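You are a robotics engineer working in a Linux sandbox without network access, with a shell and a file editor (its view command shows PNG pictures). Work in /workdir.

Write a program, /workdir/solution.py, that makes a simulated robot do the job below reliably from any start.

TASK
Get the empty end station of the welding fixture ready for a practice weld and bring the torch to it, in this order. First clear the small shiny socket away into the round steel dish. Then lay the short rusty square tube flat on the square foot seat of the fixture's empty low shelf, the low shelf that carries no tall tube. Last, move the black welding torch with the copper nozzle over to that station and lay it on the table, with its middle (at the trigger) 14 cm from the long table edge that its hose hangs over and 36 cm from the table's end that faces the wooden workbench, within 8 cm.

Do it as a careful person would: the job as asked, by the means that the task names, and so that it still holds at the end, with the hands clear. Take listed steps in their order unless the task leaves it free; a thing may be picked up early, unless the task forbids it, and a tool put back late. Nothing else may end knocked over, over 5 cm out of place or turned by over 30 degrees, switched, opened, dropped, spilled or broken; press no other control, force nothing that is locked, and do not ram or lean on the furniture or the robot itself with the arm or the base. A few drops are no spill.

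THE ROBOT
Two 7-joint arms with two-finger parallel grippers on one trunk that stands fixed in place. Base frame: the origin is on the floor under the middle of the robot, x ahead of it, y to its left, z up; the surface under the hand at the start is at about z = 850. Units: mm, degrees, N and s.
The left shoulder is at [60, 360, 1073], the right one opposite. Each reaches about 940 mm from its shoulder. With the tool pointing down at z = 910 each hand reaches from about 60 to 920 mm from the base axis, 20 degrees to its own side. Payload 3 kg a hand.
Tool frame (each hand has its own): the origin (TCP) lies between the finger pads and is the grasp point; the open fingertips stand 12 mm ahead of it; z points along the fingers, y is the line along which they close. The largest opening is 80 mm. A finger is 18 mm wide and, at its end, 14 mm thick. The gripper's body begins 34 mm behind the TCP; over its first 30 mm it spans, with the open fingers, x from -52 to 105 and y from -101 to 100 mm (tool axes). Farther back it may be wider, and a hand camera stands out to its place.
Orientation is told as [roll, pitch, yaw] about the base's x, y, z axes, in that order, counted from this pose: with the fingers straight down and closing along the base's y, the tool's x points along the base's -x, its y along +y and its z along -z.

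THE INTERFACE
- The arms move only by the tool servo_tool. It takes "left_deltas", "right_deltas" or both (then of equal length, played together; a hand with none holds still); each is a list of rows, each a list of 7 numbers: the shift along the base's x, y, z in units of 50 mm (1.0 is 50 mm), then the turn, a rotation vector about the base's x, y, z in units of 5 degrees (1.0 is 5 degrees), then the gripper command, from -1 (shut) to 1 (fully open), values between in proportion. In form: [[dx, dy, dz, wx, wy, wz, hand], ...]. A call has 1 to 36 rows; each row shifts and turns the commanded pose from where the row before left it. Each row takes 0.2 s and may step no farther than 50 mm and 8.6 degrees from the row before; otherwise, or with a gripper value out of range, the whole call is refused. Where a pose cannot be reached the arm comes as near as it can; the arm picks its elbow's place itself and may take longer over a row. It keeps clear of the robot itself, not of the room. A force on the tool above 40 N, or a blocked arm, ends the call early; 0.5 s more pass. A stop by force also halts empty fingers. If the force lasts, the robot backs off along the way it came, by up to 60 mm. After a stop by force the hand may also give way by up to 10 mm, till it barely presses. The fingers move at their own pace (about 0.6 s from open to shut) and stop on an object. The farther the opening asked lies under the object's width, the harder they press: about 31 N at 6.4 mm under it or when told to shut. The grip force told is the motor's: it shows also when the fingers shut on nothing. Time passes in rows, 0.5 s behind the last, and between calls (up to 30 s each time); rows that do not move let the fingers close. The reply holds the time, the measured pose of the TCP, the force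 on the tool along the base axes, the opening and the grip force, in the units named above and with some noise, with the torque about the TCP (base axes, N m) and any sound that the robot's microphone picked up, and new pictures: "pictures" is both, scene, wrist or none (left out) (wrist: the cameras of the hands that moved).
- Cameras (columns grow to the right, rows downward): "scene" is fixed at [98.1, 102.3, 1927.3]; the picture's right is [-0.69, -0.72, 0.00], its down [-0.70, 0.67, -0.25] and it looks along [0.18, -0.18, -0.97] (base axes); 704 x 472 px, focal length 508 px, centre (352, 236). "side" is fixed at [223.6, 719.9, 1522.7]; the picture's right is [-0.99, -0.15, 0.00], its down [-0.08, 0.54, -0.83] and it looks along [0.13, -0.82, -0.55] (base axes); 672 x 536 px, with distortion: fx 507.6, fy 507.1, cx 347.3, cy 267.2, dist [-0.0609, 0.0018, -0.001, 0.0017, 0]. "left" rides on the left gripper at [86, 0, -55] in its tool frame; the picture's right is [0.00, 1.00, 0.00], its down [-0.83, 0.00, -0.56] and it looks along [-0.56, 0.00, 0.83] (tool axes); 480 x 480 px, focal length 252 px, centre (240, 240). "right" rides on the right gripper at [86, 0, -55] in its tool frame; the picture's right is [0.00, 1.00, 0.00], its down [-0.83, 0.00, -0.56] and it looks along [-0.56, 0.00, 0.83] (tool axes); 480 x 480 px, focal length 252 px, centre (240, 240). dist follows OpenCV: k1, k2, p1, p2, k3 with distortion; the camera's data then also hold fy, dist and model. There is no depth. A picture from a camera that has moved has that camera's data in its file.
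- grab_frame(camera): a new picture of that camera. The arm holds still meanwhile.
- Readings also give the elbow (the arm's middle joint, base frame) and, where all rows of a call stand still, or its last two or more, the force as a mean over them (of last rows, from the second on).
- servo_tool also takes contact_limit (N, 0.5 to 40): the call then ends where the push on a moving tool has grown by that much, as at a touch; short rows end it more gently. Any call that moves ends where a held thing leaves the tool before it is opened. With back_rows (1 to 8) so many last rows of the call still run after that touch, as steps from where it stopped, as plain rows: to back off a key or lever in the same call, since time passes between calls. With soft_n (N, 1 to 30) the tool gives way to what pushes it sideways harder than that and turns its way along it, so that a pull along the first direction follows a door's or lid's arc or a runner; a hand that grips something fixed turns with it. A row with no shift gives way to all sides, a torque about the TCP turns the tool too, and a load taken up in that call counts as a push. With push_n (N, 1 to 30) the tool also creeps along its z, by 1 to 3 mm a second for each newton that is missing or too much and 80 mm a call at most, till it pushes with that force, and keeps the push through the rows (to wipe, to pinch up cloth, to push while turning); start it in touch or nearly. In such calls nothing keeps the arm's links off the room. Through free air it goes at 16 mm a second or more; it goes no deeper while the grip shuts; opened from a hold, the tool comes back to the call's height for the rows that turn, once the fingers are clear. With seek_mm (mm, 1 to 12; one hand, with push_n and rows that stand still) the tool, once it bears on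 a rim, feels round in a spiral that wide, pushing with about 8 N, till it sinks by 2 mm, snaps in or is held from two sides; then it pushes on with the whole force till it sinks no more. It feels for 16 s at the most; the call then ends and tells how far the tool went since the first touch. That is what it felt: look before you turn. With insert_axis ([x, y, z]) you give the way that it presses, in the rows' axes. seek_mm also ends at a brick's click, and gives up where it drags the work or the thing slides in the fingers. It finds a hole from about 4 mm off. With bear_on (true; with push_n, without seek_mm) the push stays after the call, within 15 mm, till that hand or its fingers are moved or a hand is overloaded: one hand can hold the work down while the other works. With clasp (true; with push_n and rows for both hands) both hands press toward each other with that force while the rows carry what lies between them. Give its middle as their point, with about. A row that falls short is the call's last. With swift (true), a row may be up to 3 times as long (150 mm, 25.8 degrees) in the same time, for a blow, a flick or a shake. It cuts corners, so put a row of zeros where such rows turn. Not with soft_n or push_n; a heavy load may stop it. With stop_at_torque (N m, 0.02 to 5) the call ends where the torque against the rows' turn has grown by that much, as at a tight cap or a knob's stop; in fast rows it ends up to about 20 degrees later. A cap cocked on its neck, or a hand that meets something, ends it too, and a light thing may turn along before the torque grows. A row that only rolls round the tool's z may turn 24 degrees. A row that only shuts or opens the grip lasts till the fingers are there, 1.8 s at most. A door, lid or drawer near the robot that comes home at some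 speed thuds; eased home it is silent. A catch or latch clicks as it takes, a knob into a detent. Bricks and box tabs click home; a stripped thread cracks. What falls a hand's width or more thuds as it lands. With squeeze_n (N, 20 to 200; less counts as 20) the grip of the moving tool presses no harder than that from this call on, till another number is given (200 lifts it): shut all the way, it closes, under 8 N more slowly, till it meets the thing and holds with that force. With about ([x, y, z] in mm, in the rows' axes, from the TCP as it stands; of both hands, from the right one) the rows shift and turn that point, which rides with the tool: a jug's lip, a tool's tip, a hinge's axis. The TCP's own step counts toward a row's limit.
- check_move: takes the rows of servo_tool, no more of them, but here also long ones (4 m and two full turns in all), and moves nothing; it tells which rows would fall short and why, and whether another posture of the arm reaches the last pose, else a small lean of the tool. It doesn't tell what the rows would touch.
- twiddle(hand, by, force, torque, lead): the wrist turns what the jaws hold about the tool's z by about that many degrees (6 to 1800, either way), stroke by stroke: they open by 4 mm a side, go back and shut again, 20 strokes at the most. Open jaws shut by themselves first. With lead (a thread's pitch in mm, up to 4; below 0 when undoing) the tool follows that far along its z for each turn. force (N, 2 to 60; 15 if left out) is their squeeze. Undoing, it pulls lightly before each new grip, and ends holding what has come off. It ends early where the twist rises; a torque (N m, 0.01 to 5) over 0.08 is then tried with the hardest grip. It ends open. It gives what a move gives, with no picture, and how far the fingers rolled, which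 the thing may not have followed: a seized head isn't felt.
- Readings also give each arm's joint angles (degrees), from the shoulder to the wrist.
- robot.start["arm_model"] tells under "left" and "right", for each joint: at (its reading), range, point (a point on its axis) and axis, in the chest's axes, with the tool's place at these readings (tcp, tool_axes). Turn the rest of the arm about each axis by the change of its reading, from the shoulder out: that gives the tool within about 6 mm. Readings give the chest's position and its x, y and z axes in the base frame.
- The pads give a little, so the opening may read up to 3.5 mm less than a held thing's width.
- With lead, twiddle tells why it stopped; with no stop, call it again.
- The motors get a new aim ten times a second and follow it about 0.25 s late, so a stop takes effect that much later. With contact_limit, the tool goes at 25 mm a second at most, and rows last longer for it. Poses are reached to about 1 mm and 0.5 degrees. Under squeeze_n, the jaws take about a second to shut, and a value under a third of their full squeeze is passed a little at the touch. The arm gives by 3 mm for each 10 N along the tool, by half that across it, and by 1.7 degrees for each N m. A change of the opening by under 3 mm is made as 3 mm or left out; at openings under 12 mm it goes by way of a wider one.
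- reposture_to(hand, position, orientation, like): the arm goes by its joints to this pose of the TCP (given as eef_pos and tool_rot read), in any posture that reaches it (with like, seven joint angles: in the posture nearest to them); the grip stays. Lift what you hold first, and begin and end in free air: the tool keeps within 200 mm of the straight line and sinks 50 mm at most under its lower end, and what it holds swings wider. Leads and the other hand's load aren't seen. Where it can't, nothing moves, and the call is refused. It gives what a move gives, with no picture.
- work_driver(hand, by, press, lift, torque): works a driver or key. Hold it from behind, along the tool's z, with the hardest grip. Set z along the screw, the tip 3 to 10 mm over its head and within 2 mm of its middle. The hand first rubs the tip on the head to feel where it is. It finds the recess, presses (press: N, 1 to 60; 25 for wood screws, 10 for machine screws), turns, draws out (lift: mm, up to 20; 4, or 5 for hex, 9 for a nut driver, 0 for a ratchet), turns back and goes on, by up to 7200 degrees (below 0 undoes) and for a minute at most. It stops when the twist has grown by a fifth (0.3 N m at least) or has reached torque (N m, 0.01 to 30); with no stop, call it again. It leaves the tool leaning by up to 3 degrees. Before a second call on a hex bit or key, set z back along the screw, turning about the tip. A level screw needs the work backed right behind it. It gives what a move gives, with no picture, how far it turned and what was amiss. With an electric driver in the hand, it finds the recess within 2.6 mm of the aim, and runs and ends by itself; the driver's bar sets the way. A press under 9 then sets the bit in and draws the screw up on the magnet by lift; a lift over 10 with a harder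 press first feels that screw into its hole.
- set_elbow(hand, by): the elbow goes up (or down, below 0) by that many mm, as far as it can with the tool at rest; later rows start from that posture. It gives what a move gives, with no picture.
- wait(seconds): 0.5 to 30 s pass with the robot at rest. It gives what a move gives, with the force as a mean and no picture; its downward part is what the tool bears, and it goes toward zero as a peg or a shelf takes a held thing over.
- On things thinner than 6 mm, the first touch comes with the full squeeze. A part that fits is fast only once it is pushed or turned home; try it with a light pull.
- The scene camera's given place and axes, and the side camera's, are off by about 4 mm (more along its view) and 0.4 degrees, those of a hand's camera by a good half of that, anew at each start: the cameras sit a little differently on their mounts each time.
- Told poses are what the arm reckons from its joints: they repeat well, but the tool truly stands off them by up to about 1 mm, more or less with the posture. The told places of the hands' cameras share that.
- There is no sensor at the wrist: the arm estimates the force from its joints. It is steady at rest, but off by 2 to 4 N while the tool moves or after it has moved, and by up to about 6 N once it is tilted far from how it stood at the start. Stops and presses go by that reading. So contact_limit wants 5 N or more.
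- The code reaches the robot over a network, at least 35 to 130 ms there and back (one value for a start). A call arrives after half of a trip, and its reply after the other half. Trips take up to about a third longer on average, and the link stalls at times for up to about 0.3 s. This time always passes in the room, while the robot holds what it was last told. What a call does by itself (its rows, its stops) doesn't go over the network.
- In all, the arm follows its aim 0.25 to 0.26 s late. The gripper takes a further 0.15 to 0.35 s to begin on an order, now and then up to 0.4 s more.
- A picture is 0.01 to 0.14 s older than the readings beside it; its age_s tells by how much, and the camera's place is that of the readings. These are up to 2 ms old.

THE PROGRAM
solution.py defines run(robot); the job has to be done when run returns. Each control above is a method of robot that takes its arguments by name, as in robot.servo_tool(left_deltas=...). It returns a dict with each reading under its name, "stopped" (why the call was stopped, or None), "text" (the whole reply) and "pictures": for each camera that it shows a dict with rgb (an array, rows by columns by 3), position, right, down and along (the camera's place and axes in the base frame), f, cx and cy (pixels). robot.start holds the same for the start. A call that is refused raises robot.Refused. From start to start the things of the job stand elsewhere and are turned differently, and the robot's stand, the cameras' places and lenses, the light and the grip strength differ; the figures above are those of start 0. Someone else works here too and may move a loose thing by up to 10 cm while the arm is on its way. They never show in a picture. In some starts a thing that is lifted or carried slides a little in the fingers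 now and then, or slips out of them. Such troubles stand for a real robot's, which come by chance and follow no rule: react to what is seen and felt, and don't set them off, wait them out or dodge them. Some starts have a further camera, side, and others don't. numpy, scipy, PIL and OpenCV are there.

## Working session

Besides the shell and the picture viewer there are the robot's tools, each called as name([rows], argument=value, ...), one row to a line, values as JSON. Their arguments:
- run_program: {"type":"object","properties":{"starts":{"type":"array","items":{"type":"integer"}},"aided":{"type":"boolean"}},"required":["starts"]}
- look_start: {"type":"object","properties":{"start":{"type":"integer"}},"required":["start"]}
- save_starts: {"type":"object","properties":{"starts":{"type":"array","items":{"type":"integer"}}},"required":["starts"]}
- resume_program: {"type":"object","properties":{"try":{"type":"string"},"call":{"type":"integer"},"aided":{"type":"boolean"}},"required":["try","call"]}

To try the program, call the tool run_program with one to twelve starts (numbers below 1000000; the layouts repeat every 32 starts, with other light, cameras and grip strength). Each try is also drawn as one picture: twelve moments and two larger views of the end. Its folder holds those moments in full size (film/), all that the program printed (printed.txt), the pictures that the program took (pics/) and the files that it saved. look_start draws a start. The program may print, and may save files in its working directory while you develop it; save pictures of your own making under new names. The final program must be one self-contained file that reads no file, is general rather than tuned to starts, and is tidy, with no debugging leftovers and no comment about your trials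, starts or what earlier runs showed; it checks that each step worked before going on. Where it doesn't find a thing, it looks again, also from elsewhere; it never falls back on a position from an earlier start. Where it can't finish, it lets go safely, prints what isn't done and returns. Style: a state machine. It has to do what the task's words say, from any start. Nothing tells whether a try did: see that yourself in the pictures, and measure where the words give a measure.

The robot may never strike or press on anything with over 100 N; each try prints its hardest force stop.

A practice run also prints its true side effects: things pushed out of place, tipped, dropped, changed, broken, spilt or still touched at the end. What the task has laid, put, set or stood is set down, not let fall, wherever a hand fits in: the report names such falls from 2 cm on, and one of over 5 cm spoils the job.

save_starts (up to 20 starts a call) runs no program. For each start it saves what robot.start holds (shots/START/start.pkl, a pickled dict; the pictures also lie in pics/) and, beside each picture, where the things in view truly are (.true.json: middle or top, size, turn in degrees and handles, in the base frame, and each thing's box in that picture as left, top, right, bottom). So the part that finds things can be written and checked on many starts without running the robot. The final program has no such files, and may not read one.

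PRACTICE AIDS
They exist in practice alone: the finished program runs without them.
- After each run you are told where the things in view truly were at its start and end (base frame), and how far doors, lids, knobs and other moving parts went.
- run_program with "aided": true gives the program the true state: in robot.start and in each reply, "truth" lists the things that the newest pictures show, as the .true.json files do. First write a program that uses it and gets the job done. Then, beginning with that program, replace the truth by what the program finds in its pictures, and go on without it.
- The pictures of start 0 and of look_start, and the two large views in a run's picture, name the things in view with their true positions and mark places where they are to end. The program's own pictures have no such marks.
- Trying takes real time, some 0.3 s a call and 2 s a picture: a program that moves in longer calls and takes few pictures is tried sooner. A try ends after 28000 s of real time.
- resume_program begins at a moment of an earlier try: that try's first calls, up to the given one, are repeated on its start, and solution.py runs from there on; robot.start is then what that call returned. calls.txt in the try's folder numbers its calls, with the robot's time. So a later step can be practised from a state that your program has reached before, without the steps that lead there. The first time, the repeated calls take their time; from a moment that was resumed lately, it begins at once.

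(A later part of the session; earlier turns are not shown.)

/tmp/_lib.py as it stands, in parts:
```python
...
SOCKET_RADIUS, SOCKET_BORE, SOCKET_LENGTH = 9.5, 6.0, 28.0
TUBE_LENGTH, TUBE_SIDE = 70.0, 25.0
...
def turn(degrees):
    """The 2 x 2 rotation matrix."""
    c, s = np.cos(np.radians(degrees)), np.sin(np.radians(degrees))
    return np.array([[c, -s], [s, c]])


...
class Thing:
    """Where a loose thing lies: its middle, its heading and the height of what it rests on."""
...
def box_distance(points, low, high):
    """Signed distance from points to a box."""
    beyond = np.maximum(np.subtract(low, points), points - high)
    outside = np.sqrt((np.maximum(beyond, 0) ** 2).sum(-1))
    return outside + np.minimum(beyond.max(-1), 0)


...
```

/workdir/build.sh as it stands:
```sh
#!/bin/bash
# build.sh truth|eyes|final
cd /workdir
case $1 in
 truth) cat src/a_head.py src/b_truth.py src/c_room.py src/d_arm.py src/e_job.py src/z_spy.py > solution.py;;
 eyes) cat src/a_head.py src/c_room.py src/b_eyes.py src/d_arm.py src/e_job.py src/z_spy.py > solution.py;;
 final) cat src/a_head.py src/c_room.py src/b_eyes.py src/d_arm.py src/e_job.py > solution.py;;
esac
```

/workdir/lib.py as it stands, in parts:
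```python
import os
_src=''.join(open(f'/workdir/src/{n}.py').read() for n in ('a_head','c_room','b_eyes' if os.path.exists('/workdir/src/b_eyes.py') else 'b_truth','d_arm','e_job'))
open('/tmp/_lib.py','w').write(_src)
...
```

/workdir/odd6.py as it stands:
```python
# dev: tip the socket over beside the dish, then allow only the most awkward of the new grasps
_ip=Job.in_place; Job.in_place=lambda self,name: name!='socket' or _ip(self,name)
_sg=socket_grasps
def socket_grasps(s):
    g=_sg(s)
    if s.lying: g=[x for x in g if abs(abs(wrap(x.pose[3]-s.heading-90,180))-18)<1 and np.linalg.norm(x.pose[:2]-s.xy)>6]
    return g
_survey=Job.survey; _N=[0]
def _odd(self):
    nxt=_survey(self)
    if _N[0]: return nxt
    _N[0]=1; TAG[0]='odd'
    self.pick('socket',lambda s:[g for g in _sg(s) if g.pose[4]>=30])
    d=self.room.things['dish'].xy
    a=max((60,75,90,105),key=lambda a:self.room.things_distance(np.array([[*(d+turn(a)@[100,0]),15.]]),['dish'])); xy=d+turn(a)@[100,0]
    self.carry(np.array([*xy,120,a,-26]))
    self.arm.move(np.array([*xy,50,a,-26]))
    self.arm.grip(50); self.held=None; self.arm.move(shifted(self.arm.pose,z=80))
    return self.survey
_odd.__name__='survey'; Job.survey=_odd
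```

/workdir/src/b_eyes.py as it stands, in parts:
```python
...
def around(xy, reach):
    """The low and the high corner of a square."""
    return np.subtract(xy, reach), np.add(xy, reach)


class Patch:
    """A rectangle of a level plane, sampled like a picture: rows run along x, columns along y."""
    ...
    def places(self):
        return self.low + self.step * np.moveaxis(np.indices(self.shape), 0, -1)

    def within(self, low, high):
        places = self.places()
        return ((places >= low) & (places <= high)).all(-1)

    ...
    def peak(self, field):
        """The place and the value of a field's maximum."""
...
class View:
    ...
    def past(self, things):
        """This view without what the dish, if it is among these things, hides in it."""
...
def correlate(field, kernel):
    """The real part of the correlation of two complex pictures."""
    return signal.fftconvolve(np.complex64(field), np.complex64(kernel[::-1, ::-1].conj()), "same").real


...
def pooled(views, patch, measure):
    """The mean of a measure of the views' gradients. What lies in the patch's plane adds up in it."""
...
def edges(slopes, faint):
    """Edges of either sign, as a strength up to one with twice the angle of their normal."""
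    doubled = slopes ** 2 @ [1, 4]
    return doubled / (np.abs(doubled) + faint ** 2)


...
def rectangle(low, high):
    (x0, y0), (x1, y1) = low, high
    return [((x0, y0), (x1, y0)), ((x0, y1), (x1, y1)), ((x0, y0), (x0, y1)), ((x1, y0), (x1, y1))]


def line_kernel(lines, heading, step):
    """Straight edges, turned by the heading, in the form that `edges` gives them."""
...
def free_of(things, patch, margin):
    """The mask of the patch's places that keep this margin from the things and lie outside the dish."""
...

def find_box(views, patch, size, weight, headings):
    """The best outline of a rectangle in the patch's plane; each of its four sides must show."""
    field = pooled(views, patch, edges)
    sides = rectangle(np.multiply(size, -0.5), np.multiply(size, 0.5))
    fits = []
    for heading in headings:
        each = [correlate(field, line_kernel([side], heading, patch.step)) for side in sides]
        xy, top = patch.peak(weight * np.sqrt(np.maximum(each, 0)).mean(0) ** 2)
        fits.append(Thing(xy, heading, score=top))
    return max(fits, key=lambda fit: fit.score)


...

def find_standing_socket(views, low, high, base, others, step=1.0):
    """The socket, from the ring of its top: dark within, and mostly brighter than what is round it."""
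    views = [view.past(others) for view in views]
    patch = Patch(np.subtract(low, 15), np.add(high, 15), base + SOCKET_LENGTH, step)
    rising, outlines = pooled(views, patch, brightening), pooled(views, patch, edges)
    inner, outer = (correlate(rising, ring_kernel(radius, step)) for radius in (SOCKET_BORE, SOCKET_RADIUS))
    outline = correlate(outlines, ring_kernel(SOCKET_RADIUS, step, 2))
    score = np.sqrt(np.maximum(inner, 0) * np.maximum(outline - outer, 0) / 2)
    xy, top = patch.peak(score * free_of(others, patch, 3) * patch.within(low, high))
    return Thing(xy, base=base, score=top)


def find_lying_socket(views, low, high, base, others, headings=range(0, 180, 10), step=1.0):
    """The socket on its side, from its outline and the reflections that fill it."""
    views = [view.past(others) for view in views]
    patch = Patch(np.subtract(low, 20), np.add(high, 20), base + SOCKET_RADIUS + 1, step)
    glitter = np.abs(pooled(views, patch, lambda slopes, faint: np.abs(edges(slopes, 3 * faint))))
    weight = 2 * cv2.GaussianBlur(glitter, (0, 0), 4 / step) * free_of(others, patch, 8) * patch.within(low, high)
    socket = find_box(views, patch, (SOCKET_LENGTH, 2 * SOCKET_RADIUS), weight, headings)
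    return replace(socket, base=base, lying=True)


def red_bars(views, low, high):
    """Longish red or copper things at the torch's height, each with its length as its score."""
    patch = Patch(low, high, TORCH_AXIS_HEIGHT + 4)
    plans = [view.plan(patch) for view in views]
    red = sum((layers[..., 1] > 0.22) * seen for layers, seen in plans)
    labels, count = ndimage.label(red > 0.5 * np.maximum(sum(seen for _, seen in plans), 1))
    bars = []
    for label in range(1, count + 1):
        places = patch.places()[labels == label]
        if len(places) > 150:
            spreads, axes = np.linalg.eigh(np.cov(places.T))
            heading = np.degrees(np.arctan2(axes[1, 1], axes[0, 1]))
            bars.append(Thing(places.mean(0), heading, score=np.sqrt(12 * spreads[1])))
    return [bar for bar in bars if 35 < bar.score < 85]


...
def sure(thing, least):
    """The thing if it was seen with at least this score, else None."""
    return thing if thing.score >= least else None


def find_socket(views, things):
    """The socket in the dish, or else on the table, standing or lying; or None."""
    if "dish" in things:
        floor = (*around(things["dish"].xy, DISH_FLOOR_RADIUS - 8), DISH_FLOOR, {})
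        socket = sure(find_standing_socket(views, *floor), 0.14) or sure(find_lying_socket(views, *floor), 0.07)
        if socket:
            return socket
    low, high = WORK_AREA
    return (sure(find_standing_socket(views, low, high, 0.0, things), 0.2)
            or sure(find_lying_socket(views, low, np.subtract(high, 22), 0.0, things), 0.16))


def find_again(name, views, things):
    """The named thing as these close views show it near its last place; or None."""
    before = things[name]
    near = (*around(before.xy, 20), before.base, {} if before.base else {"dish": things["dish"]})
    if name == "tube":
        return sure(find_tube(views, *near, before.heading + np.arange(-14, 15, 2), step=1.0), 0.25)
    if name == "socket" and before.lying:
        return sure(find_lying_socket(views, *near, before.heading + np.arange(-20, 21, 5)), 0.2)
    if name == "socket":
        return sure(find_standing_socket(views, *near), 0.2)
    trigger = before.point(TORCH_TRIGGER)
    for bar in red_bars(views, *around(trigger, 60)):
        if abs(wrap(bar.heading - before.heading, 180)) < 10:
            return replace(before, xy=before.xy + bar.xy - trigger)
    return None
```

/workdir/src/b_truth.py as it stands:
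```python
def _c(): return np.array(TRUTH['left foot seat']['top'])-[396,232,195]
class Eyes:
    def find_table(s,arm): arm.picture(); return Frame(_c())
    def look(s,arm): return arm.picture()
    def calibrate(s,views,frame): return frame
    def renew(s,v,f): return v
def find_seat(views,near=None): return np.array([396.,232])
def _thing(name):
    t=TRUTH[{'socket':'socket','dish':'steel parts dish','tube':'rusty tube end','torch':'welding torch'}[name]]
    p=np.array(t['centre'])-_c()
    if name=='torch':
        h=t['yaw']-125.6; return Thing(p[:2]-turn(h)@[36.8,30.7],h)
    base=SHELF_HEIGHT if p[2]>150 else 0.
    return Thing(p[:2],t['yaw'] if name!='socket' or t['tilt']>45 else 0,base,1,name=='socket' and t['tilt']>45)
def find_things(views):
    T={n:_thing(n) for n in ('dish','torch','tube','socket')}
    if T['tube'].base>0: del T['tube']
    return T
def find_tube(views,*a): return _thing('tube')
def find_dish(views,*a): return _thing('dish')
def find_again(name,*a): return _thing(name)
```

```bash
cd /workdir && cat src/e_job.py
```

```text
# ---------------------------------------------------------------- choosing how to hold

HOVER = 42.0
YAW_RANGE = (-106.0, 262.0)
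SEAT_LEAN = 27.0
TUBE_GRIP_HEIGHT = 19.0


@dataclass
class Grasp:
    """A hand pose for taking or setting down, entered from above or along the fingers."""
    pose: np.ndarray
    opening: float
    penalty: float = 0.0
    slanted: bool = False

    def raised(self, height=HOVER):
        back = -tool_axes(self.pose)[:, 2] if self.slanted else np.array([0.0, 0.0, 1.0])
        return shifted(self.pose, *(back * height / back[2]))


def yaws_like(yaw, period):
    """The wrist's yaws that equal this one but for whole periods."""
    return np.arange(YAW_RANGE[0] + (yaw - YAW_RANGE[0]) % period, YAW_RANGE[1], period)


def socket_grasps(socket):
    """Best by its round side; on its side also by its ends."""
    if socket.lying:
        ways = [(yaw + skew, 14, opening, penalty + abs(skew) / 60)
                for across, opening, penalty in ((0, 46, 0), (90, 54, 0.3))
                for yaw in yaws_like(socket.heading + across, 180) for skew in (0, 18, -18)]
        asides = (0, 4, -4, 7, -7)
    else:
        ways = [(yaw, 19, 46, 0) for yaw in yaws_like(0, 15)]
        asides = (0, 4, -4)
    grasps = []
    for (yaw, z, opening, penalty), lean, narrow, aside in itertools.product(
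            ways, (0, 7, -7, 14, -14, 21, -21, -26, 30, 38, 46), (0, 12), asides):
        xy = socket.xy + turn(yaw) @ [aside, 0]
        pose = np.array([*xy, socket.base + max(z, 14 + min(abs(lean), 20) / 6), yaw, lean])
        penalty += abs(lean) / 80 + (lean < 0) * 0.1 + narrow / 50 + abs(aside) / 14
        grasps.append(Grasp(pose, opening - narrow, penalty, abs(lean) > 15))
    return grasps


def tube_grasps(tube):
    """Best by its sides, with the hand leaning as it must under the clamp head; at a pinch by its ends."""
    leans = {SEAT_LEAN: 0, SEAT_LEAN + 9: 0.2, SEAT_LEAN + 18: 0.35, -SEAT_LEAN: 0.45, 0: 0.6, 14: 0.65, -14: 0.7}
    ways = [(skew, along, opening, abs(skew) / 60 + abs(along) / 60 + (52 - opening) / 50)
            for skew, along, opening in itertools.product((0, 20, -20), (0, 14, -14), (52, 40))]
    ways.append((90, 0, WIDEST, 1.3))
    return [Grasp(np.array([*tube.point((along, 0)), tube.base + TUBE_GRIP_HEIGHT, yaw, lean]), opening,
                  penalty + leans[lean], slanted)
            for (skew, along, opening, penalty), lean, slanted in itertools.product(ways, leans, (False, True))
            for yaw in yaws_like(tube.heading + skew, 180)]


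def torch_grasps(torch):
    """By the handle, behind the trigger."""
    return [Grasp(np.array([*torch.point(TORCH_GRIP), TORCH_AXIS_HEIGHT - 1, yaw, lean]), 60,
                  abs(yaw - 110) / 500 + abs(lean) / 40)
            for yaw in yaws_like(torch.heading, 180) for lean in (0, 12, -12)]


def torch_miss(torch):
    """How far the torch lies from its goal: by its middle, or a little more leniently by its trigger."""
    middle, trigger = np.linalg.norm(torch.point([TORCH_MIDDLE, TORCH_TRIGGER]) - TORCH_GOAL, axis=1)
    return max(middle, trigger - 10)


def ranked(grasps, room, yaw, ignore=(), load=None):
    """Yield the grasps that fit, those with much room, little penalty and little turning first."""
    roomy, tight = 1.2, 0.15
    costs = [grasp.penalty + abs(grasp.pose[3] - yaw) / 1500 for grasp in grasps]
    queue = sorted((cost - 2 * roomy ** 0.5, index, False) for index, cost in enumerate(costs))
    while queue:
        _, index, measured = heapq.heappop(queue)
        grasp = grasps[index]
        if measured:
            yield grasp
        elif room.clearance([grasp.pose], grasp.opening, ignore, load) > tight:
            share = room.clearance([grasp.raised(), grasp.pose], grasp.opening, ignore, load)
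            if share > tight:
                heapq.heappush(queue, (costs[index] - 2 * min(share, roomy) ** 0.5, index, True))


# ---------------------------------------------------------------- the job

STEPS = {"socket": "in the dish", "tube": "on the seat", "torch": "at the station"}
SURVEY_ROUNDS = [  # the camera's height, the hand's yaw and lean, and the places from which the camera looks
    ((290, 0, 11), ((140, 270), (140, 430), (50, 430), (50, 270), (50, 110), (140, 110))),
    ((310, 0, 3), ((170, 30), (10, 30), (10, 190), (170, 190), (170, 340), (10, 350), (50, 510))),
    ((270, 90, 11), ((60, 430), (60, 290), (170, 330), (185, 170), (60, 140), (70, 10), (185, 10)))]
TRIES = 12
SLIDE = 23.0    # how far a thing may sag in the fingers and still be held
GRIP_WIDTHS = {"socket": [(13, 35)], "tube": [(20, 29), (64, 74)], "torch": [(26, 40)]}


class Job:
    """The state machine: each state is a method that returns the next state."""

    def __init__(self, robot):
        self.robot = robot
        self.arm, self.other_arm = Arm(robot, "right"), Arm(robot, "left")
        self.eyes = Eyes(self.arm)
        self.room = None
        self.held = None      # the name of the thing in the hand
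        self.picked = None    # that thing as it lay, and the grasp that took it
        self.doubted = None   # where a look before a grasp did not show the thing
        self.failed = []      # the poses of grasps that came to nothing
        self.open_steps = list(STEPS)

    def run(self):
        limits = {self.survey: 4 * TRIES, self.recover: 4 * TRIES, self.miss: 2}
        tries = Counter()
        state = self.make_way
        while state:
            tries[state] += 1
            if tries[state] > limits.get(state, TRIES):
                print(f"too many times in the state {state.__name__}")
                state = self.give_up
            try:
                state = state()
            except (Setback, self.robot.Refused) as trouble:
                print(f"{state.__name__}: {trouble}")
                state = None if state in (self.give_up, self.finish) else self.recover
        undone = "; ".join(f"the {name} is not seen {STEPS[name]}" for name in self.open_steps)
        print(f"Not done: {undone}." if undone else "Done.")

    # ------------------------------------------------------------ finding the way about

    def make_way(self):
        """Draw both hands back toward the robot and park the left one."""
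        for arm, side in ((self.other_arm, 560), (self.arm, -280)):
            back = np.array([300, *arm.pose[1:3], 0, 0])
            arm.move(back, np.array([300, side, 430, 0, 0]))
        return self.locate_table

    def locate_table(self):
        views = []
        for spot in ((300, -280, 430), (330, -160, 430), (330, -430, 430), (300, 0, 430), (250, -280, 540)):
            self.arm.move(np.array([*spot, 0, 0]))
            views.append(self.eyes.look())
            frame = find_corner(views) if len(views) > 1 else None
            if frame:
                self.arm.frame = frame
                return self.locate_seat
        print("the table's corner is not to be seen")
        return self.give_up

    def locate_seat(self):
        views = []
        for spot in ((20, 330, 480), (110, 180, 420), (60, 60, 450), (110, 280, 420), (60, 450, 450)):
            self.arm.move(camera_pose(*spot, 0, 0))
            views.append(self.eyes.look())
            seat = sure(find_seat(views, (300, 120), (500, 400)), 0.3) if len(views) > 1 else None
            if seat:
                self.room = Room(self.arm.shoulder(), seat.xy)
                return self.calibrate
        print("the empty shelf is not to be seen")
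        return self.give_up

    def calibrate(self):
        """Measure the camera's mount and the table's pose on the table's holes, then the seat."""
        spots = ((130, 130, 290, 0, 15), (110, 330, 290, 0, 15), (150, 330, 300, 90, 15), (230, 300, 320, 180, 10))
        views = self.look_from(camera_pose(*spot) for spot in spots) + self.look_at_shelf()
        self.eyes.calibrate(views)
        seat = sure(find_seat(views[-2:], *around(self.room.seat, 20)), 0.2)
        if seat is None:
            return self.locate_seat
        self.room = Room(self.arm.shoulder(), seat.xy)
        return self.survey

    def look_at_shelf(self):
        x, y = self.room.seat
        return self.look_from(camera_pose(x - 100, y + side, SHELF_HEIGHT + 175, 180, 38) for side in (50, -30))

    def travel(self, end, speed=200.0):
        self.arm.move(*self.route(self.arm.pose, end), speed=speed)

    def route(self, start, end):
        if not self.held:
            return self.room.route(start, end, self.arm.opening)
        load = self.load()
        sagged = load + [0, 0, -0.7 * SLIDE] @ tool_axes(self.picked[1].pose)
        return self.room.route(start, end, self.arm.width, np.vstack([load, sagged]))

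    def look_from(self, poses):
        views = []
        for pose in poses:
            self.travel(pose)
            views.append(self.eyes.look())
        return views

    def survey(self):
        """Find all the loose things, see which steps hold, and take up the first that does not."""
        self.travel(camera_pose(140, 270, 290, wrap(self.arm.pose[3] - 90) + 90, 10))
        self.arm.grip(WIDEST)
        self.arm.raise_elbow()
        self.room.things = things = {}
        for bearing, spots in SURVEY_ROUNDS:
            self.take_stock(self.look_from(camera_pose(*spot, *bearing) for spot in spots))
            if len(things) == 4:
                break
        self.open_steps = [name for name in STEPS if not self.in_place(name)]
        if not self.open_steps:
            return self.finish
        if "dish" not in things or self.open_steps[0] not in things:
            return self.miss
        return {"socket": self.pick_socket, "tube": self.pick_tube, "torch": self.pick_torch}[self.open_steps[0]]

    def miss(self):
        print(f"the {self.open_steps[0] if 'dish' in self.room.things else 'dish'} is not to be seen")
        return self.survey

    def take_stock(self, views):
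        """Seek the things not yet found in these views of the table."""
        things = self.room.things
        finders = {"dish": lambda: sure(find_dish(views, *WORK_AREA), 0.3),
                   "torch": lambda: sure(find_torch(views, (-60, 0), (380, 780)), 0.5),
                   "tube": lambda: self.seek_tube(views),
                   "socket": lambda: find_socket(views, things)}
        for name, finder in finders.items():
            thing = things.get(name) or finder()
            if thing:
                things[name] = thing

    def seek_tube(self, views):
        """The tube on the table, or else on the shelf; or None."""
        tubes = [find_tube(views, *WORK_AREA, 0.0, self.room.things)]
        if tubes[0].score < 0.38:
            shelf = self.room.seat + np.array(SHELF_BOX)[:, :2]
            tubes.append(find_tube(self.look_at_shelf(), *shelf, SHELF_HEIGHT, {}))
        return sure(max(tubes, key=lambda tube: tube.score), 0.3)

    def in_place(self, name):
        thing, dish = self.room.things.get(name), self.room.things.get("dish")
        if thing is None:
            return False
        if name == "socket":
            return dish is not None and np.linalg.norm(thing.xy - dish.xy) < DISH_FLOOR_RADIUS
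        if name == "tube":
            corners = thing_points("tube", thing)[:, :2] - self.room.seat
            return thing.base == SHELF_HEIGHT and np.abs(corners).max() < SEAT_HALF - 3
        return torch_miss(thing) < TORCH_TOLERANCE - 12

    # ------------------------------------------------------------ taking hold

    def best(self, grasps, ignore=()):
        """The best of these grasps that the arm can reach."""
        load = self.load() if self.held else None
        for grasp in grasps:
            grasp.penalty += 0.5 * sum(np.abs(grasp.pose - pose).max() < 12 for pose in self.failed)
        for grasp in itertools.islice(ranked(grasps, self.room, self.arm.pose[3], ignore, load), 25):
            try:
                way = self.route(self.arm.pose, grasp.raised())
            except Setback:
                continue
            if self.arm.reaches([*way, grasp.pose]):
                return grasp
        raise Setback("there is no room for the hand")

    def look_closely(self, grasp):
        """Views from both sides of a grasp's way in."""
        across = tool_axes(grasp.pose)[:2, 1]
        poses = []
        for side in (-1, 1):
            for reach, rise in ((35, 45), (30, 20), (15, 5), (0, 0)):
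                pose = shifted(grasp.raised(HOVER + rise), *(side * reach * across))
                if not reach or self.room.clearance([grasp.raised(), pose], self.arm.opening) > 0.8:
                    poses.append(pose)
                    break
        return self.look_from(poses)

    def confirm(self, name, views, within):
        """The thing as these views show it at its place. A doubt that a new survey has settled is not raised twice."""
        before = self.room.things[name]
        thing = find_again(name, views, self.room.things)
        if thing and np.linalg.norm(thing.xy - before.xy) <= within:
            return thing
        if self.doubted is None or np.linalg.norm(self.doubted - before.xy) > 3:
            self.doubted = before.xy
            raise Setback(f"the {name} does not show where it was seen")
        return before

    def pick(self, name, grasps):
        """Take a thing by the best of the grasps that `grasps` lists for it, and lift it a little."""
        things = self.room.things
        grasp = self.best(grasps(things[name]), [name])
        self.arm.grip(min(grasp.opening + 10, WIDEST))
        things[name] = thing = self.confirm(name, self.look_closely(grasp), 10)
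        grasp = self.best(grasps(thing), [name])
        self.travel(grasp.raised())
        self.confirm(name, [self.eyes.look()], 5)
        self.arm.grip(grasp.opening)
        if self.arm.touch(grasp.pose):
            self.failed.append(grasp.pose)
            raise Setback(f"the hand met something on its way down to the {name}")
        if name == "torch":
            self.confirm(name, [self.eyes.look()], 11)
        self.arm.grip(0)
        if not any(least < self.arm.width < most for least, most in GRIP_WIDTHS[name]):
            self.arm.grip(grasp.opening)
            self.failed.append(grasp.pose)
            raise Setback(f"the fingers did not close on the {name}")
        if name == "tube":    # the fingers have squared it up
            thing.heading -= wrap(thing.heading - grasp.pose[3], 90)
        self.held, self.picked = name, (things.pop(name), grasp)
        self.arm.move(grasp.raised(), speed=80)
        self.check_hold()

    def holds(self):
        return self.held is not None and self.arm.width > 8

    def check_hold(self):
        if not self.holds():
            raise Setback(f"the {self.held} is not in the hand")

    def load(self):
        """The held thing's outline in the tool frame."""
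        thing, grasp = self.picked
        return (thing_points(self.held, thing) - grasp.pose[:3]) @ tool_axes(grasp.pose)

    def pick_socket(self):
        self.pick("socket", socket_grasps)
        return self.place_socket

    def pick_tube(self):
        self.pick("tube", tube_grasps)
        return self.place_tube

    def pick_torch(self):
        self.pick("torch", torch_grasps)
        return self.place_torch

    # ------------------------------------------------------------ setting down

    def carry(self, end, speed=150.0):
        self.travel(end, speed)
        self.check_hold()

    def set_down(self, place):
        """Lower the held thing until it rests, at about this place, then let go and withdraw."""
        self.arm.move(place.raised(SLIDE + 3), speed=60)
        self.check_hold()
        met = self.arm.touch(place.raised(-8), force=6)
        if met and self.arm.pose[2] > place.pose[2] + 3:
            self.arm.touch(place.raised(-3), force=15 if self.held == "torch" else 10)
        self.check_hold()
        if self.arm.pose[2] > place.pose[2] + SLIDE + 1:
            raise Setback(f"something lies under the {self.held}")
        self.arm.grip(place.opening)
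        self.held = None
        self.arm.move(place.raised(), speed=100)

    def place_socket(self):
        socket, grasp = self.picked

        def places():
            xy = self.room.things["dish"].xy
            outward = (xy - self.room.shoulder[:2]) / np.linalg.norm(xy - self.room.shoulder[:2])
            height = DISH_FLOOR + max(grasp.pose[2] - socket.base, 15)
            return [Grasp(np.array([*(xy + outward * offset), height, yaw, lean]), max(self.arm.width + 20, 42),
                          abs(lean - grasp.pose[4]) / 40 + offset / 200)
                    for yaw in yaws_like(0, 30) for lean in {0, 10, -10, 20, 30, grasp.pose[4]} for offset in (0, 22)]

        for _ in range(3):
            place = self.best(places())
            self.carry(place.raised(HOVER + 12))
            if self.refind_dish() < 8:
                self.set_down(place)
                return self.survey
        raise Setback("the dish does not stay put")

    def refind_dish(self):
        before = self.room.things["dish"]
        dish = sure(find_dish([self.eyes.look()], *around(before.xy, 30)), 0.23)
        if dish is None:
            views = self.look_from(camera_pose(90, before.xy[1] + side, 250, 0, 10) for side in (0, 120))
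            dish = sure(find_dish(views, *around(before.xy, 150)), 0.3)
        if dish is None:
            raise Setback("the dish is not to be seen")
        self.room.things["dish"] = dish
        return np.linalg.norm(dish.xy - before.xy)

    def place_tube(self):
        tube, grasp = self.picked
        height, lean = grasp.pose[2] - tube.base, grasp.pose[4]
        if abs(lean) < SEAT_LEAN or grasp.opening == WIDEST:
            return self.shift_tube
        along = (grasp.pose[:2] - tube.xy) @ turn(grasp.pose[3])[:, 0]
        yaw = 180 if lean > 0 else 0
        xy = self.room.seat + turn(yaw) @ [along, 0]
        place = Grasp(np.array([*xy, SHELF_HEIGHT + height, yaw, lean]), 50)
        if self.arm.pose[2] < SHELF_HEIGHT:
            spot = self.clear_spot()
            self.carry(np.array([*spot, *self.arm.pose[2:]]))
            self.carry(np.array([*spot, *place.raised(36)[2:]]))
        self.carry(place.raised(36))
        self.set_down(place)
        return self.survey

    def clear_spot(self):
        """A place in front of the shelf with bare table under it, to lift the tube over."""
        def merit(xy):
            bare = self.room.things_distance(thing_points("tube", Thing(xy)))
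            roomy = self.room.clearance([[*xy, *self.arm.pose[2:]]], self.arm.width, load=self.load())
            return bare + 60 * min(roomy, 1) - abs(xy[1] - self.room.seat[1]) / 4

        return max((self.room.seat + step for step in itertools.product((-230, -260), (0, 30, -30, 60, 90))), key=merit)

    def shift_tube(self):
        """Lay the tube on a free spot of the table, where a leaning hand can take it."""
        tube, grasp = self.picked
        places = []
        for x, y, yaw in itertools.product((70, 120, 170), range(100, 440, 40), (0, 90, 180)):
            next_yaws = yaws_like(tube.heading + yaw - grasp.pose[3], 180)
            room = max(self.room.clearance([[x, y, TUBE_GRIP_HEIGHT, each, SEAT_LEAN]], 52) for each in next_yaws)
            pose = np.array([x, y, grasp.pose[2] - tube.base, yaw, grasp.pose[4]])
            penalty = 2 * max(1.2 - room, 0) + np.linalg.norm(pose[:2] - tube.xy) / 1000
            places.append(Grasp(pose, max(grasp.opening, 50), penalty))
        place = self.best(places)
        self.carry(place.raised())
        self.set_down(place)
        return self.survey

    def place_torch(self):
        torch, grasp = self.picked
        places = []
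        for skew, dx, dy in itertools.product(range(-24, 25, 6), range(-54, 55, 6), range(-48, 49, 12)):
            goal = Thing(np.zeros(2), HOSE_HEADING + skew)
            goal.xy = TORCH_GOAL + [dx, dy] - goal.point(TORCH_MIDDLE)
            if torch_miss(goal) > TORCH_TOLERANCE - 18:
                continue
            outline = thing_points("torch", goal)
            room = min(self.room.fixture_distance(outline), self.room.things_distance(outline))
            if room > 6:
                yaw = grasp.pose[3] + wrap(goal.heading - torch.heading)
                pose = np.array([*goal.point(TORCH_GRIP), grasp.pose[2], yaw, grasp.pose[4]])
                penalty = np.hypot(dx, dy) / 60 + abs(skew) / 18 + max(18 - room, 0) / 8
                places.append(Grasp(pose, grasp.opening, penalty))
        place = self.best(places)
        self.carry(place.raised(), speed=80)
        self.set_down(place)
        return self.survey

    # ------------------------------------------------------------ trouble and ending

    def withdraw(self):
        """Back out from just over the table or the shelf, upward or along the fingers, if there is room."""
        pose = self.arm.pose
        height = pose[2] - SHELF_HEIGHT * (pose[2] > SHELF_HEIGHT)
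        for goal, slanted in itertools.product((1.6 * HOVER, HOVER), (False, True)):
            end = Grasp(pose, 0, slanted=slanted).raised(max(goal - height, 0))
            rooms = [self.room.fixture_distance(HAND_POINTS @ tool_axes(each).T + each[:3]) for each in (pose, end)]
            if rooms[1] > min(15, rooms[0] - 1) and self.arm.reaches([end]):
                self.arm.move(end, speed=80)
                return

    def recover(self):
        """Go on with what is still in the hand, or else draw back and look again."""
        if self.room is None:
            return self.make_way
        if self.holds():
            self.withdraw()
            return {"socket": self.place_socket, "tube": self.place_tube, "torch": self.place_torch}[self.held]
        if self.held:
            self.held = None
            self.arm.grip(min(max(self.arm.width + 15, self.picked[1].opening), WIDEST))
        self.withdraw()
        return self.survey

    def give_up(self):
        """Put back what is in the hand: where it was taken from, or else on what lies under it."""
        if self.holds():
            grasp = self.picked[1]
            try:
                self.carry(grasp.raised())
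                self.set_down(grasp)
            except (Setback, self.robot.Refused):
                self.arm.touch(shifted(self.arm.pose, z=14 - self.arm.pose[2]))
                self.arm.grip(grasp.opening)
                self.held = None
                self.withdraw()
        return self.finish if self.room else None

    def finish(self):
        self.travel(camera_pose(60, 270, 330, 0, 10))


def run(robot):
    Job(robot).run()
```

```bash
cd /workdir && cp src/b_eyes.py /tmp/b_eyes_before.py && python - <<'EOF'
import re
s=open('src/b_eyes.py').read()
a=s.index('def find_box('); b=s.index('def find_standing_socket(')
s=s[:a]+'''def outline_map(field, size, heading, step):
    """How well a rectangle's outline shows about each place of a field of edges; all four sides count."""
    sides = rectangle(np.multiply(size, -0.5), np.multiply(size, 0.5))
    each = [correlate(field, line_kernel([side], heading, step)) for side in sides]
    return np.sqrt(np.maximum(each, 0)).mean(0) ** 2


def find_tube(views, low, high, base, others, headings=range(0, 180, 4), step=1.5):
    """The tube, from the outline of its top face."""
    views = [view.past(others) for view in views]
    patch = Patch(np.subtract(low, 40), np.add(high, 40), base + TUBE_SIDE - 0.5, step)
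    allowed = free_of(others, patch, 10) & patch.within(low, high)
    outlines = pooled(views, patch, edges)
    fits = []
    for heading in headings:
        xy, top = patch.peak(allowed * outline_map(outlines, (TUBE_LENGTH, TUBE_SIDE - 1), heading, step))
        fits.append(Thing(xy, heading, base, top))
    return max(fits, key=lambda fit: fit.score)


'''+s[b:]
a=s.index('def find_lying_socket('); b=s.index('def red_bars(')
s=s[:a]+'''def find_lying_socket(views, low, high, base, others, headings=range(0, 180, 10)):
    """The socket on its side, from its outline and the streaks of light that run along it."""
    views = [view.past(others) for view in views]
    patch = Patch(np.subtract(low, 25), np.add(high, 25), base + SOCKET_RADIUS + 2.5)
    allowed = free_of(others, patch, 8) & patch.within(low, high)
    outlines = pooled(views, patch, edges)
    streaks = pooled(views, patch, lambda slopes, faint: edges(slopes, 3 * faint))
    glitter = pooled(views, patch, lambda slopes, faint: np.abs(edges(slopes, 3 * faint)))
    size, offsets = np.array([SOCKET_LENGTH, 2 * SOCKET_RADIUS]), Patch(*around((0, 0), 26)).places()
    fits = []
    for heading in headings:
        beyond = box_distance(offsets @ turn(heading), -size / 2, size / 2)
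        body, grown = (np.clip(0.5 - (beyond - margin) / 2, 0, 1) for margin in (0, 6))
        body, rim = body / body.sum(), (grown - body) / (grown - body).sum()
        shine = correlate(glitter, body - rim) - correlate(streaks, body * np.exp(2j * np.radians(heading))) / 2
        score = np.maximum(shine, 0) ** 0.6 * outline_map(outlines, size, heading, patch.step) ** 0.4
        xy, top = patch.peak(allowed * score)
        fits.append(Thing(xy, heading, base, top, lying=True))
    return max(fits, key=lambda fit: fit.score)


'''+s[b:]
s=s.replace("or sure(find_lying_socket(views, *floor), 0.07)","or sure(find_lying_socket(views, *floor), 0.135)")
s=s.replace("np.subtract(high, 22), 0.0, things), 0.16))","np.subtract(high, 22), 0.0, things), 0.22))")
s=s.replace("before.heading + np.arange(-20, 21, 5)), 0.2)","before.heading + np.arange(-20, 21, 5)), 0.15)")
open('src/b_eyes.py','w').write(s)
EOF
cat lib.py; cat t_g.py; cat lying.py | head -60; grep -n "replace(" src/*.py
```

```text
import os
_src=''.join(open(f'/workdir/src/{n}.py').read() for n in ('a_head','c_room','b_eyes' if os.path.exists('/workdir/src/b_eyes.py') else 'b_truth','d_arm','e_job'))
open('/tmp/_lib.py','w').write(_src)
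exec(compile(_src,'/tmp/_lib.py','exec'))
from data import *
import sys
L=pickle.load(open('/tmp/lying.pkl','rb')); cache={}
def run(r):
    if r not in cache: cache[r]=getrun(r)[0]
    return cache[r]
def evaluate(f=None):
    f=f or lib.find_lying_socket; last=None; E=[]
    for r,ids in L:
        S=run(r); h=[S[i] for i in ids]; so=h[-1]['T']['socket']; T=h[-1]['T']; V=[s['view'] for s in h]
        if np.linalg.norm(h[0]['T']['socket'].xy-so.xy)>2 or len(ids)==4: continue
        if len(ids)<3: t=f(V,*around(so.xy+[2,-1],20),0.0,{'dish':T['dish']},so.heading+90+np.arange(-23,24,5))
        else: t=f(V,*around(so.xy,60),0.0,{k:T[k] for k in('dish','torch','tube')})
        e=np.linalg.norm(t.xy-so.xy); dh=wrap(t.heading-so.heading-90,180); E.append((len(ids),e,abs(dh),t.score))
        if r!=last: print('\n',r[:3]+r[9:],end=' '); last=r; k=0
        k+=1
        if k<=9: print('%d:%.0f/%.0f/%.2f'%(len(ids),e,dh,t.score),end=' ')
    E=np.array(E); print()
    for n in (1,2,6,7): m=E[E[:,0]==n]; print(n,len(m),'err',np.percentile(m[:,1],[50,90]).round(1),'head',np.percentile(m[:,2],[50,90]).round(0),'score',np.percentile(m[:,3],[0,10,50]).round(2))
if __name__=='__main__': evaluate()
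from data import *
def cases():
    out=[]
    for r in RUNS:
        try: S,G=getrun(r)
        except Exception as e: continue
        if not any(s['T']['socket'].lying and s['T']['socket'].base<6 for s in S): continue
        for g in G:
            if g[0]['tag'] not in('survey','pick_socket'): continue
            gs=[g[i:i+k] for i,k in (((0,6),(6,7),(13,7)) if g[0]['tag']=='survey' else ((0,2),(2,1)))]
            for h in gs:
                if h and h[-1]['T']['socket'].lying and h[-1]['T']['socket'].base<6 and h[0]['T']['socket'].lying: out.append((r,h))
    return out
if __name__=='__main__':
    C=cases(); pickle.dump([(r,[s['i'] for s in h]) for r,h in C],open('/tmp/lying.pkl','wb'))
    seen=set(); rows=[]
    for r,h in C:
        so=h[-1]['T']['socket']; key=(r,h[0]['tag'],len(h))
        print(r,h[0]['tag'],[s['i'] for s in h],so.xy,so.heading,round(np.linalg.norm(so.xy-h[-1]['T']['dish'].xy)))
src/b_eyes.py:394:            return replace(before, xy=before.xy + bar.xy - trigger)
```

```bash
cd /workdir && time python t_g.py 2>&1 | tail -20; ./build.sh eyes; cat odd6.py >> solution.py; python -c "import ast;ast.parse(open('solution.py').read())"
```

```text
 00934 6:0/4/0.41 
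 00950 6:0/-5/0.35 7:1/-5/0.25 7:0/-5/0.33 
 01034 6:3/5/0.36 2:3/2/0.41 1:20/2/0.12 6:2/7/0.34 7:2/7/0.32 7:1/7/0.29 
 01036 6:1/60/0.26 2:2/22/0.25 1:12/-23/0.25 
 01050 6:3/4/0.33 2:3/2/0.41 1:4/2/0.40 
 012103 6:2/2/0.31 2:3/2/0.41 1:4/2/0.38 
 019102 6:0/2/0.31 2:1/-3/0.33 1:2/-3/0.29 6:3/2/0.31 2:1/-8/0.32 1:2/-8/0.29 
 01996 6:2/-3/0.29 7:2/7/0.30 7:1/-3/0.24 2:1/-8/0.27 6:3/7/0.30 2:1/-3/0.28 1:1/-8/0.25 6:3/7/0.31 2:2/2/0.29 
 01999 6:1/0/0.30 2:1/2/0.18 6:2/0/0.30 2:1/-3/0.17 1:12/22/0.20 
1 8 err [ 4.3 14.6] head [ 6. 22.] score [0.12 0.18 0.27]
2 11 err [1.2 3.1] head [3. 8.] score [0.17 0.18 0.29]
6 15 err [1.7 3.2] head [4. 7.] score [0.26 0.29 0.31]
7 8 err [1.5 2.4] head [7. 9.] score [0.23 0.24 0.29]
real	0m33.970s
user	0m26.188s
sys	0m7.243s
```

run_program(starts=[96,99,102], aided=true)

```text
start 96: the program ran to its end; ended at 161 s after 104 calls; force stops 0; side effects: none; picture: runs/020_start96/film.png
truly, at the start (base frame, mm): socket middle [294.0, -136.0, 864.0], turned 19.0 degrees; steel parts dish middle [350.0, -258.0, 871.0], turned 24.0 degrees; rusty tube end middle [363.0, -46.0, 863.0], turned 51.0 degrees; left foot seat top [646.0, -118.0, 1045.0], turned 90.0 degrees; welding torch middle [350.0, 130.0, 868.0], turned 77.0 degrees; welding table rear corner top [385.0, -140.0, 850.0], turned 90.0 degrees; middle clamp bar middle [686.0, 162.0, 1182.0], turned to 0.0 degrees (shut -1.0, open 82.0); welding fixture middle [663.0, 152.0, 1156.0], turned 90.0 degrees; mitred upright middle [646.0, 419.0, 1299.0], turned -90.0 degrees; middle clamp lever middle [822.0, 162.0, 1168.0], turned to -0.0 degrees (shut 0.0, open 58.0); gas nozzle middle [484.0, 8.0, 872.0], turned 77.0 degrees; foot plate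 middle [641.0, 426.0, 1048.0], turned 90.0 degrees; torch trigger middle [321.0, 154.0, 867.0], slid to -0.0 (shut 0.0, open 5.0)
truly, at the end (base frame, mm): socket middle [369.0, -253.0, 878.0], turned -29.0 degrees; steel parts dish middle [350.0, -258.0, 871.0], turned 24.0 degrees; rusty tube end middle [363.0, -46.0, 863.0], turned 51.0 degrees; left foot seat top [646.0, -118.0, 1045.0], turned 90.0 degrees; welding torch middle [350.0, 130.0, 868.0], turned 77.0 degrees; welding table rear corner top [385.0, -140.0, 850.0], turned 90.0 degrees; gas nozzle middle [484.0, 8.0, 872.0], turned 77.0 degrees; torch trigger middle [321.0, 154.0, 867.0], slid to -0.0 (shut 0.0, open 5.0); knurled table bolt middle [625.0, -25.0, 862.0], turned 90.0 degrees; welding fixture middle [663.0, 152.0, 1156.0], turned 90.0 degrees; mitred upright middle [646.0, 419.0, 1299.0], turned -90.0 degrees; middle clamp bar middle [686.0, 162.0, 1182.0], turned to 0.0 degrees (shut -1.0, open 82.0); knurled table bolt middle [725.0, -75.0, 862.0], turned 90.0 degrees; foot plate middle [641.0, 426.0, 1048.0], turned 90.0 degrees
truly, parts that move: middle clamp bar turns from -1 (shut) to 82 (open) degrees: 0 at the start, 0 to 0 on the way, 0 at the end; middle clamp lever turns from 0 (shut) to 58 (open) degrees: -0 at the start, -0 to -0 on the way, -0 at the end; torch trigger slides from 0 (shut) to 5 (open) mm: -0 at the start, -0 to -0 on the way, -0 at the end
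survey: the socket does not show where it was seen
Done.

start 99: the program ran to its end; ended at 314 s after 160 calls; force stops 0; side effects: none; picture: runs/020_start99/film.png
truly, at the start (base frame, mm): socket middle [513.0, 36.0, 864.0], turned 28.0 degrees; steel parts dish middle [448.0, -240.0, 871.0], turned 4.0 degrees; rusty tube end middle [329.0, -75.0, 863.0], turned 158.0 degrees; left foot seat top [696.0, -68.0, 1045.0], turned 90.0 degrees; welding torch middle [413.0, 204.0, 868.0], turned 90.0 degrees; welding table rear corner top [435.0, -90.0, 850.0], turned 90.0 degrees; middle clamp bar middle [736.0, 212.0, 1182.0], turned to 0.0 degrees (shut -1.0, open 82.0); mitred upright middle [696.0, 469.0, 1299.0], turned -90.0 degrees; left clamp lever middle [721.0, -246.0, 1381.0], turned to -0.0 degrees (shut 0.0, open 58.0); welding fixture middle [713.0, 202.0, 1156.0], turned 90.0 degrees; left clamp bar middle [737.0, -112.0, 1381.0], turned to 0.0 degrees (shut -1.0, open 82.0); foot plate middle [691.0, 476.0, 1048.0], turned 90.0 degrees; middle clamp lever middle [872.0, 212.0, 1168.0], turned to -0.0 degrees (shut 0.0, open 58.0); knurled table bolt middle [675.0, 325.0, 862.0], turned 90.0 degrees; gas nozzle middle [571.0, 115.0, 872.0], turned 90.0 degrees; knurled table bolt middle [775.0, 375.0, 862.0], turned 90.0 degrees
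truly, at the end (base frame, mm): socket middle [448.0, -245.0, 878.0], turned 95.0 degrees; steel parts dish middle [448.0, -240.0, 871.0], turned 4.0 degrees; rusty tube end middle [329.0, -75.0, 863.0], turned 158.0 degrees; left foot seat top [696.0, -68.0, 1045.0], turned 90.0 degrees; welding torch middle [413.0, 204.0, 868.0], turned 90.0 degrees; welding table rear corner top [435.0, -90.0, 850.0], turned 90.0 degrees; gas nozzle middle [571.0, 115.0, 872.0], turned 90.0 degrees; knurled table bolt middle [675.0, 25.0, 862.0], turned 90.0 degrees; welding fixture middle [713.0, 202.0, 1156.0], turned 90.0 degrees; torch trigger middle [380.0, 221.0, 867.0], slid to -0.0 (shut 0.0, open 5.0); middle clamp bar middle [736.0, 212.0, 1182.0], turned to -0.0 degrees (shut -1.0, open 82.0); mitred upright middle [696.0, 469.0, 1298.0], turned -90.0 degrees; left clamp bar middle [737.0, -112.0, 1381.0], turned to -0.0 degrees (shut -1.0, open 82.0); knurled table bolt middle [775.0, -25.0, 862.0], turned 90.0 degrees
truly, parts that move: middle clamp bar turns from -1 (shut) to 82 (open) degrees: 0 at the start, 0 to 0 on the way, -0 at the end; left clamp lever turns from 0 (shut) to 58 (open) degrees: -0 at the start, -0 to -0 on the way, 0 at the end; left clamp bar turns from -1 (shut) to 82 (open) degrees: 0 at the start, 0 to 0 on the way, -0 at the end; middle clamp lever turns from 0 (shut) to 58 (open) degrees: -0 at the start, -0 to -0 on the way, -0 at the end; torch trigger slides from 0 (shut) to 5 (open) mm: -0 at the start, -0 to -0 on the way, -0 at the end
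pick_socket: the socket does not show where it was seen
Done.

start 102: the program ran to its end; ended at 234 s after 146 calls; force stops 0; side effects: none; picture: runs/020_start102/film.png
truly, at the start (base frame, mm): socket middle [326.0, -206.0, 864.0], turned -87.0 degrees; steel parts dish middle [414.0, -328.0, 871.0], turned 102.0 degrees; rusty tube end middle [507.0, -57.0, 863.0], turned -109.0 degrees; left foot seat top [696.0, -168.0, 1045.0], turned 90.0 degrees; welding torch middle [413.0, 104.0, 868.0], turned 90.0 degrees; welding table rear corner top [435.0, -190.0, 850.0], turned 90.0 degrees; middle clamp bar middle [736.0, 112.0, 1182.0], turned to 0.0 degrees (shut -1.0, open 82.0); welding fixture middle [713.0, 102.0, 1156.0], turned 90.0 degrees; mitred upright middle [696.0, 369.0, 1299.0], turned -90.0 degrees; left clamp bar middle [737.0, -212.0, 1381.0], turned to 0.0 degrees (shut -1.0, open 82.0); foot plate middle [691.0, 376.0, 1048.0], turned 90.0 degrees; middle clamp lever middle [872.0, 112.0, 1168.0], turned to -0.0 degrees (shut 0.0, open 58.0); torch trigger middle [380.0, 121.0, 867.0], slid to -0.0 (shut 0.0, open 5.0); gas nozzle middle [571.0, 14.0, 872.0], turned 90.0 degrees
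truly, at the end (base frame, mm): socket middle [409.0, -337.0, 872.0], turned 64.0 degrees; steel parts dish middle [414.0, -328.0, 871.0], turned 102.0 degrees; rusty tube end middle [507.0, -57.0, 863.0], turned -109.0 degrees; left foot seat top [696.0, -168.0, 1045.0], turned 90.0 degrees; welding torch middle [413.0, 104.0, 868.0], turned 90.0 degrees; welding table rear corner top [435.0, -190.0, 850.0], turned 90.0 degrees; gas nozzle middle [571.0, 14.0, 872.0], turned 90.0 degrees; knurled table bolt middle [675.0, -75.0, 862.0], turned 90.0 degrees; welding fixture middle [713.0, 102.0, 1156.0], turned 90.0 degrees; torch trigger middle [380.0, 121.0, 867.0], slid to -0.0 (shut 0.0, open 5.0); middle clamp bar middle [736.0, 112.0, 1182.0], turned to 0.0 degrees (shut -1.0, open 82.0); left clamp bar middle [737.0, -212.0, 1381.0], turned to 0.0 degrees (shut -1.0, open 82.0); knurled table bolt middle [775.0, -125.0, 862.0], turned 90.0 degrees; mitred upright middle [696.0, 369.0, 1299.0], turned -90.0 degrees
truly, parts that move: middle clamp bar turns from -1 (shut) to 82 (open) degrees: 0 at the start, 0 to 0 on the way, 0 at the end; left clamp bar turns from -1 (shut) to 82 (open) degrees: 0 at the start, 0 to 0 on the way, 0 at the end; middle clamp lever turns from 0 (shut) to 58 (open) degrees: -0 at the start, -0 to -0 on the way, -0 at the end; torch trigger slides from 0 (shut) to 5 (open) mm: -0 at the start, -0 to -0 on the way, -0 at the end
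pick_socket: the move was stopped (stopped in row 6 (right hand): the held thing left the tool; the commanded pose is now the measured one)
Done.
```

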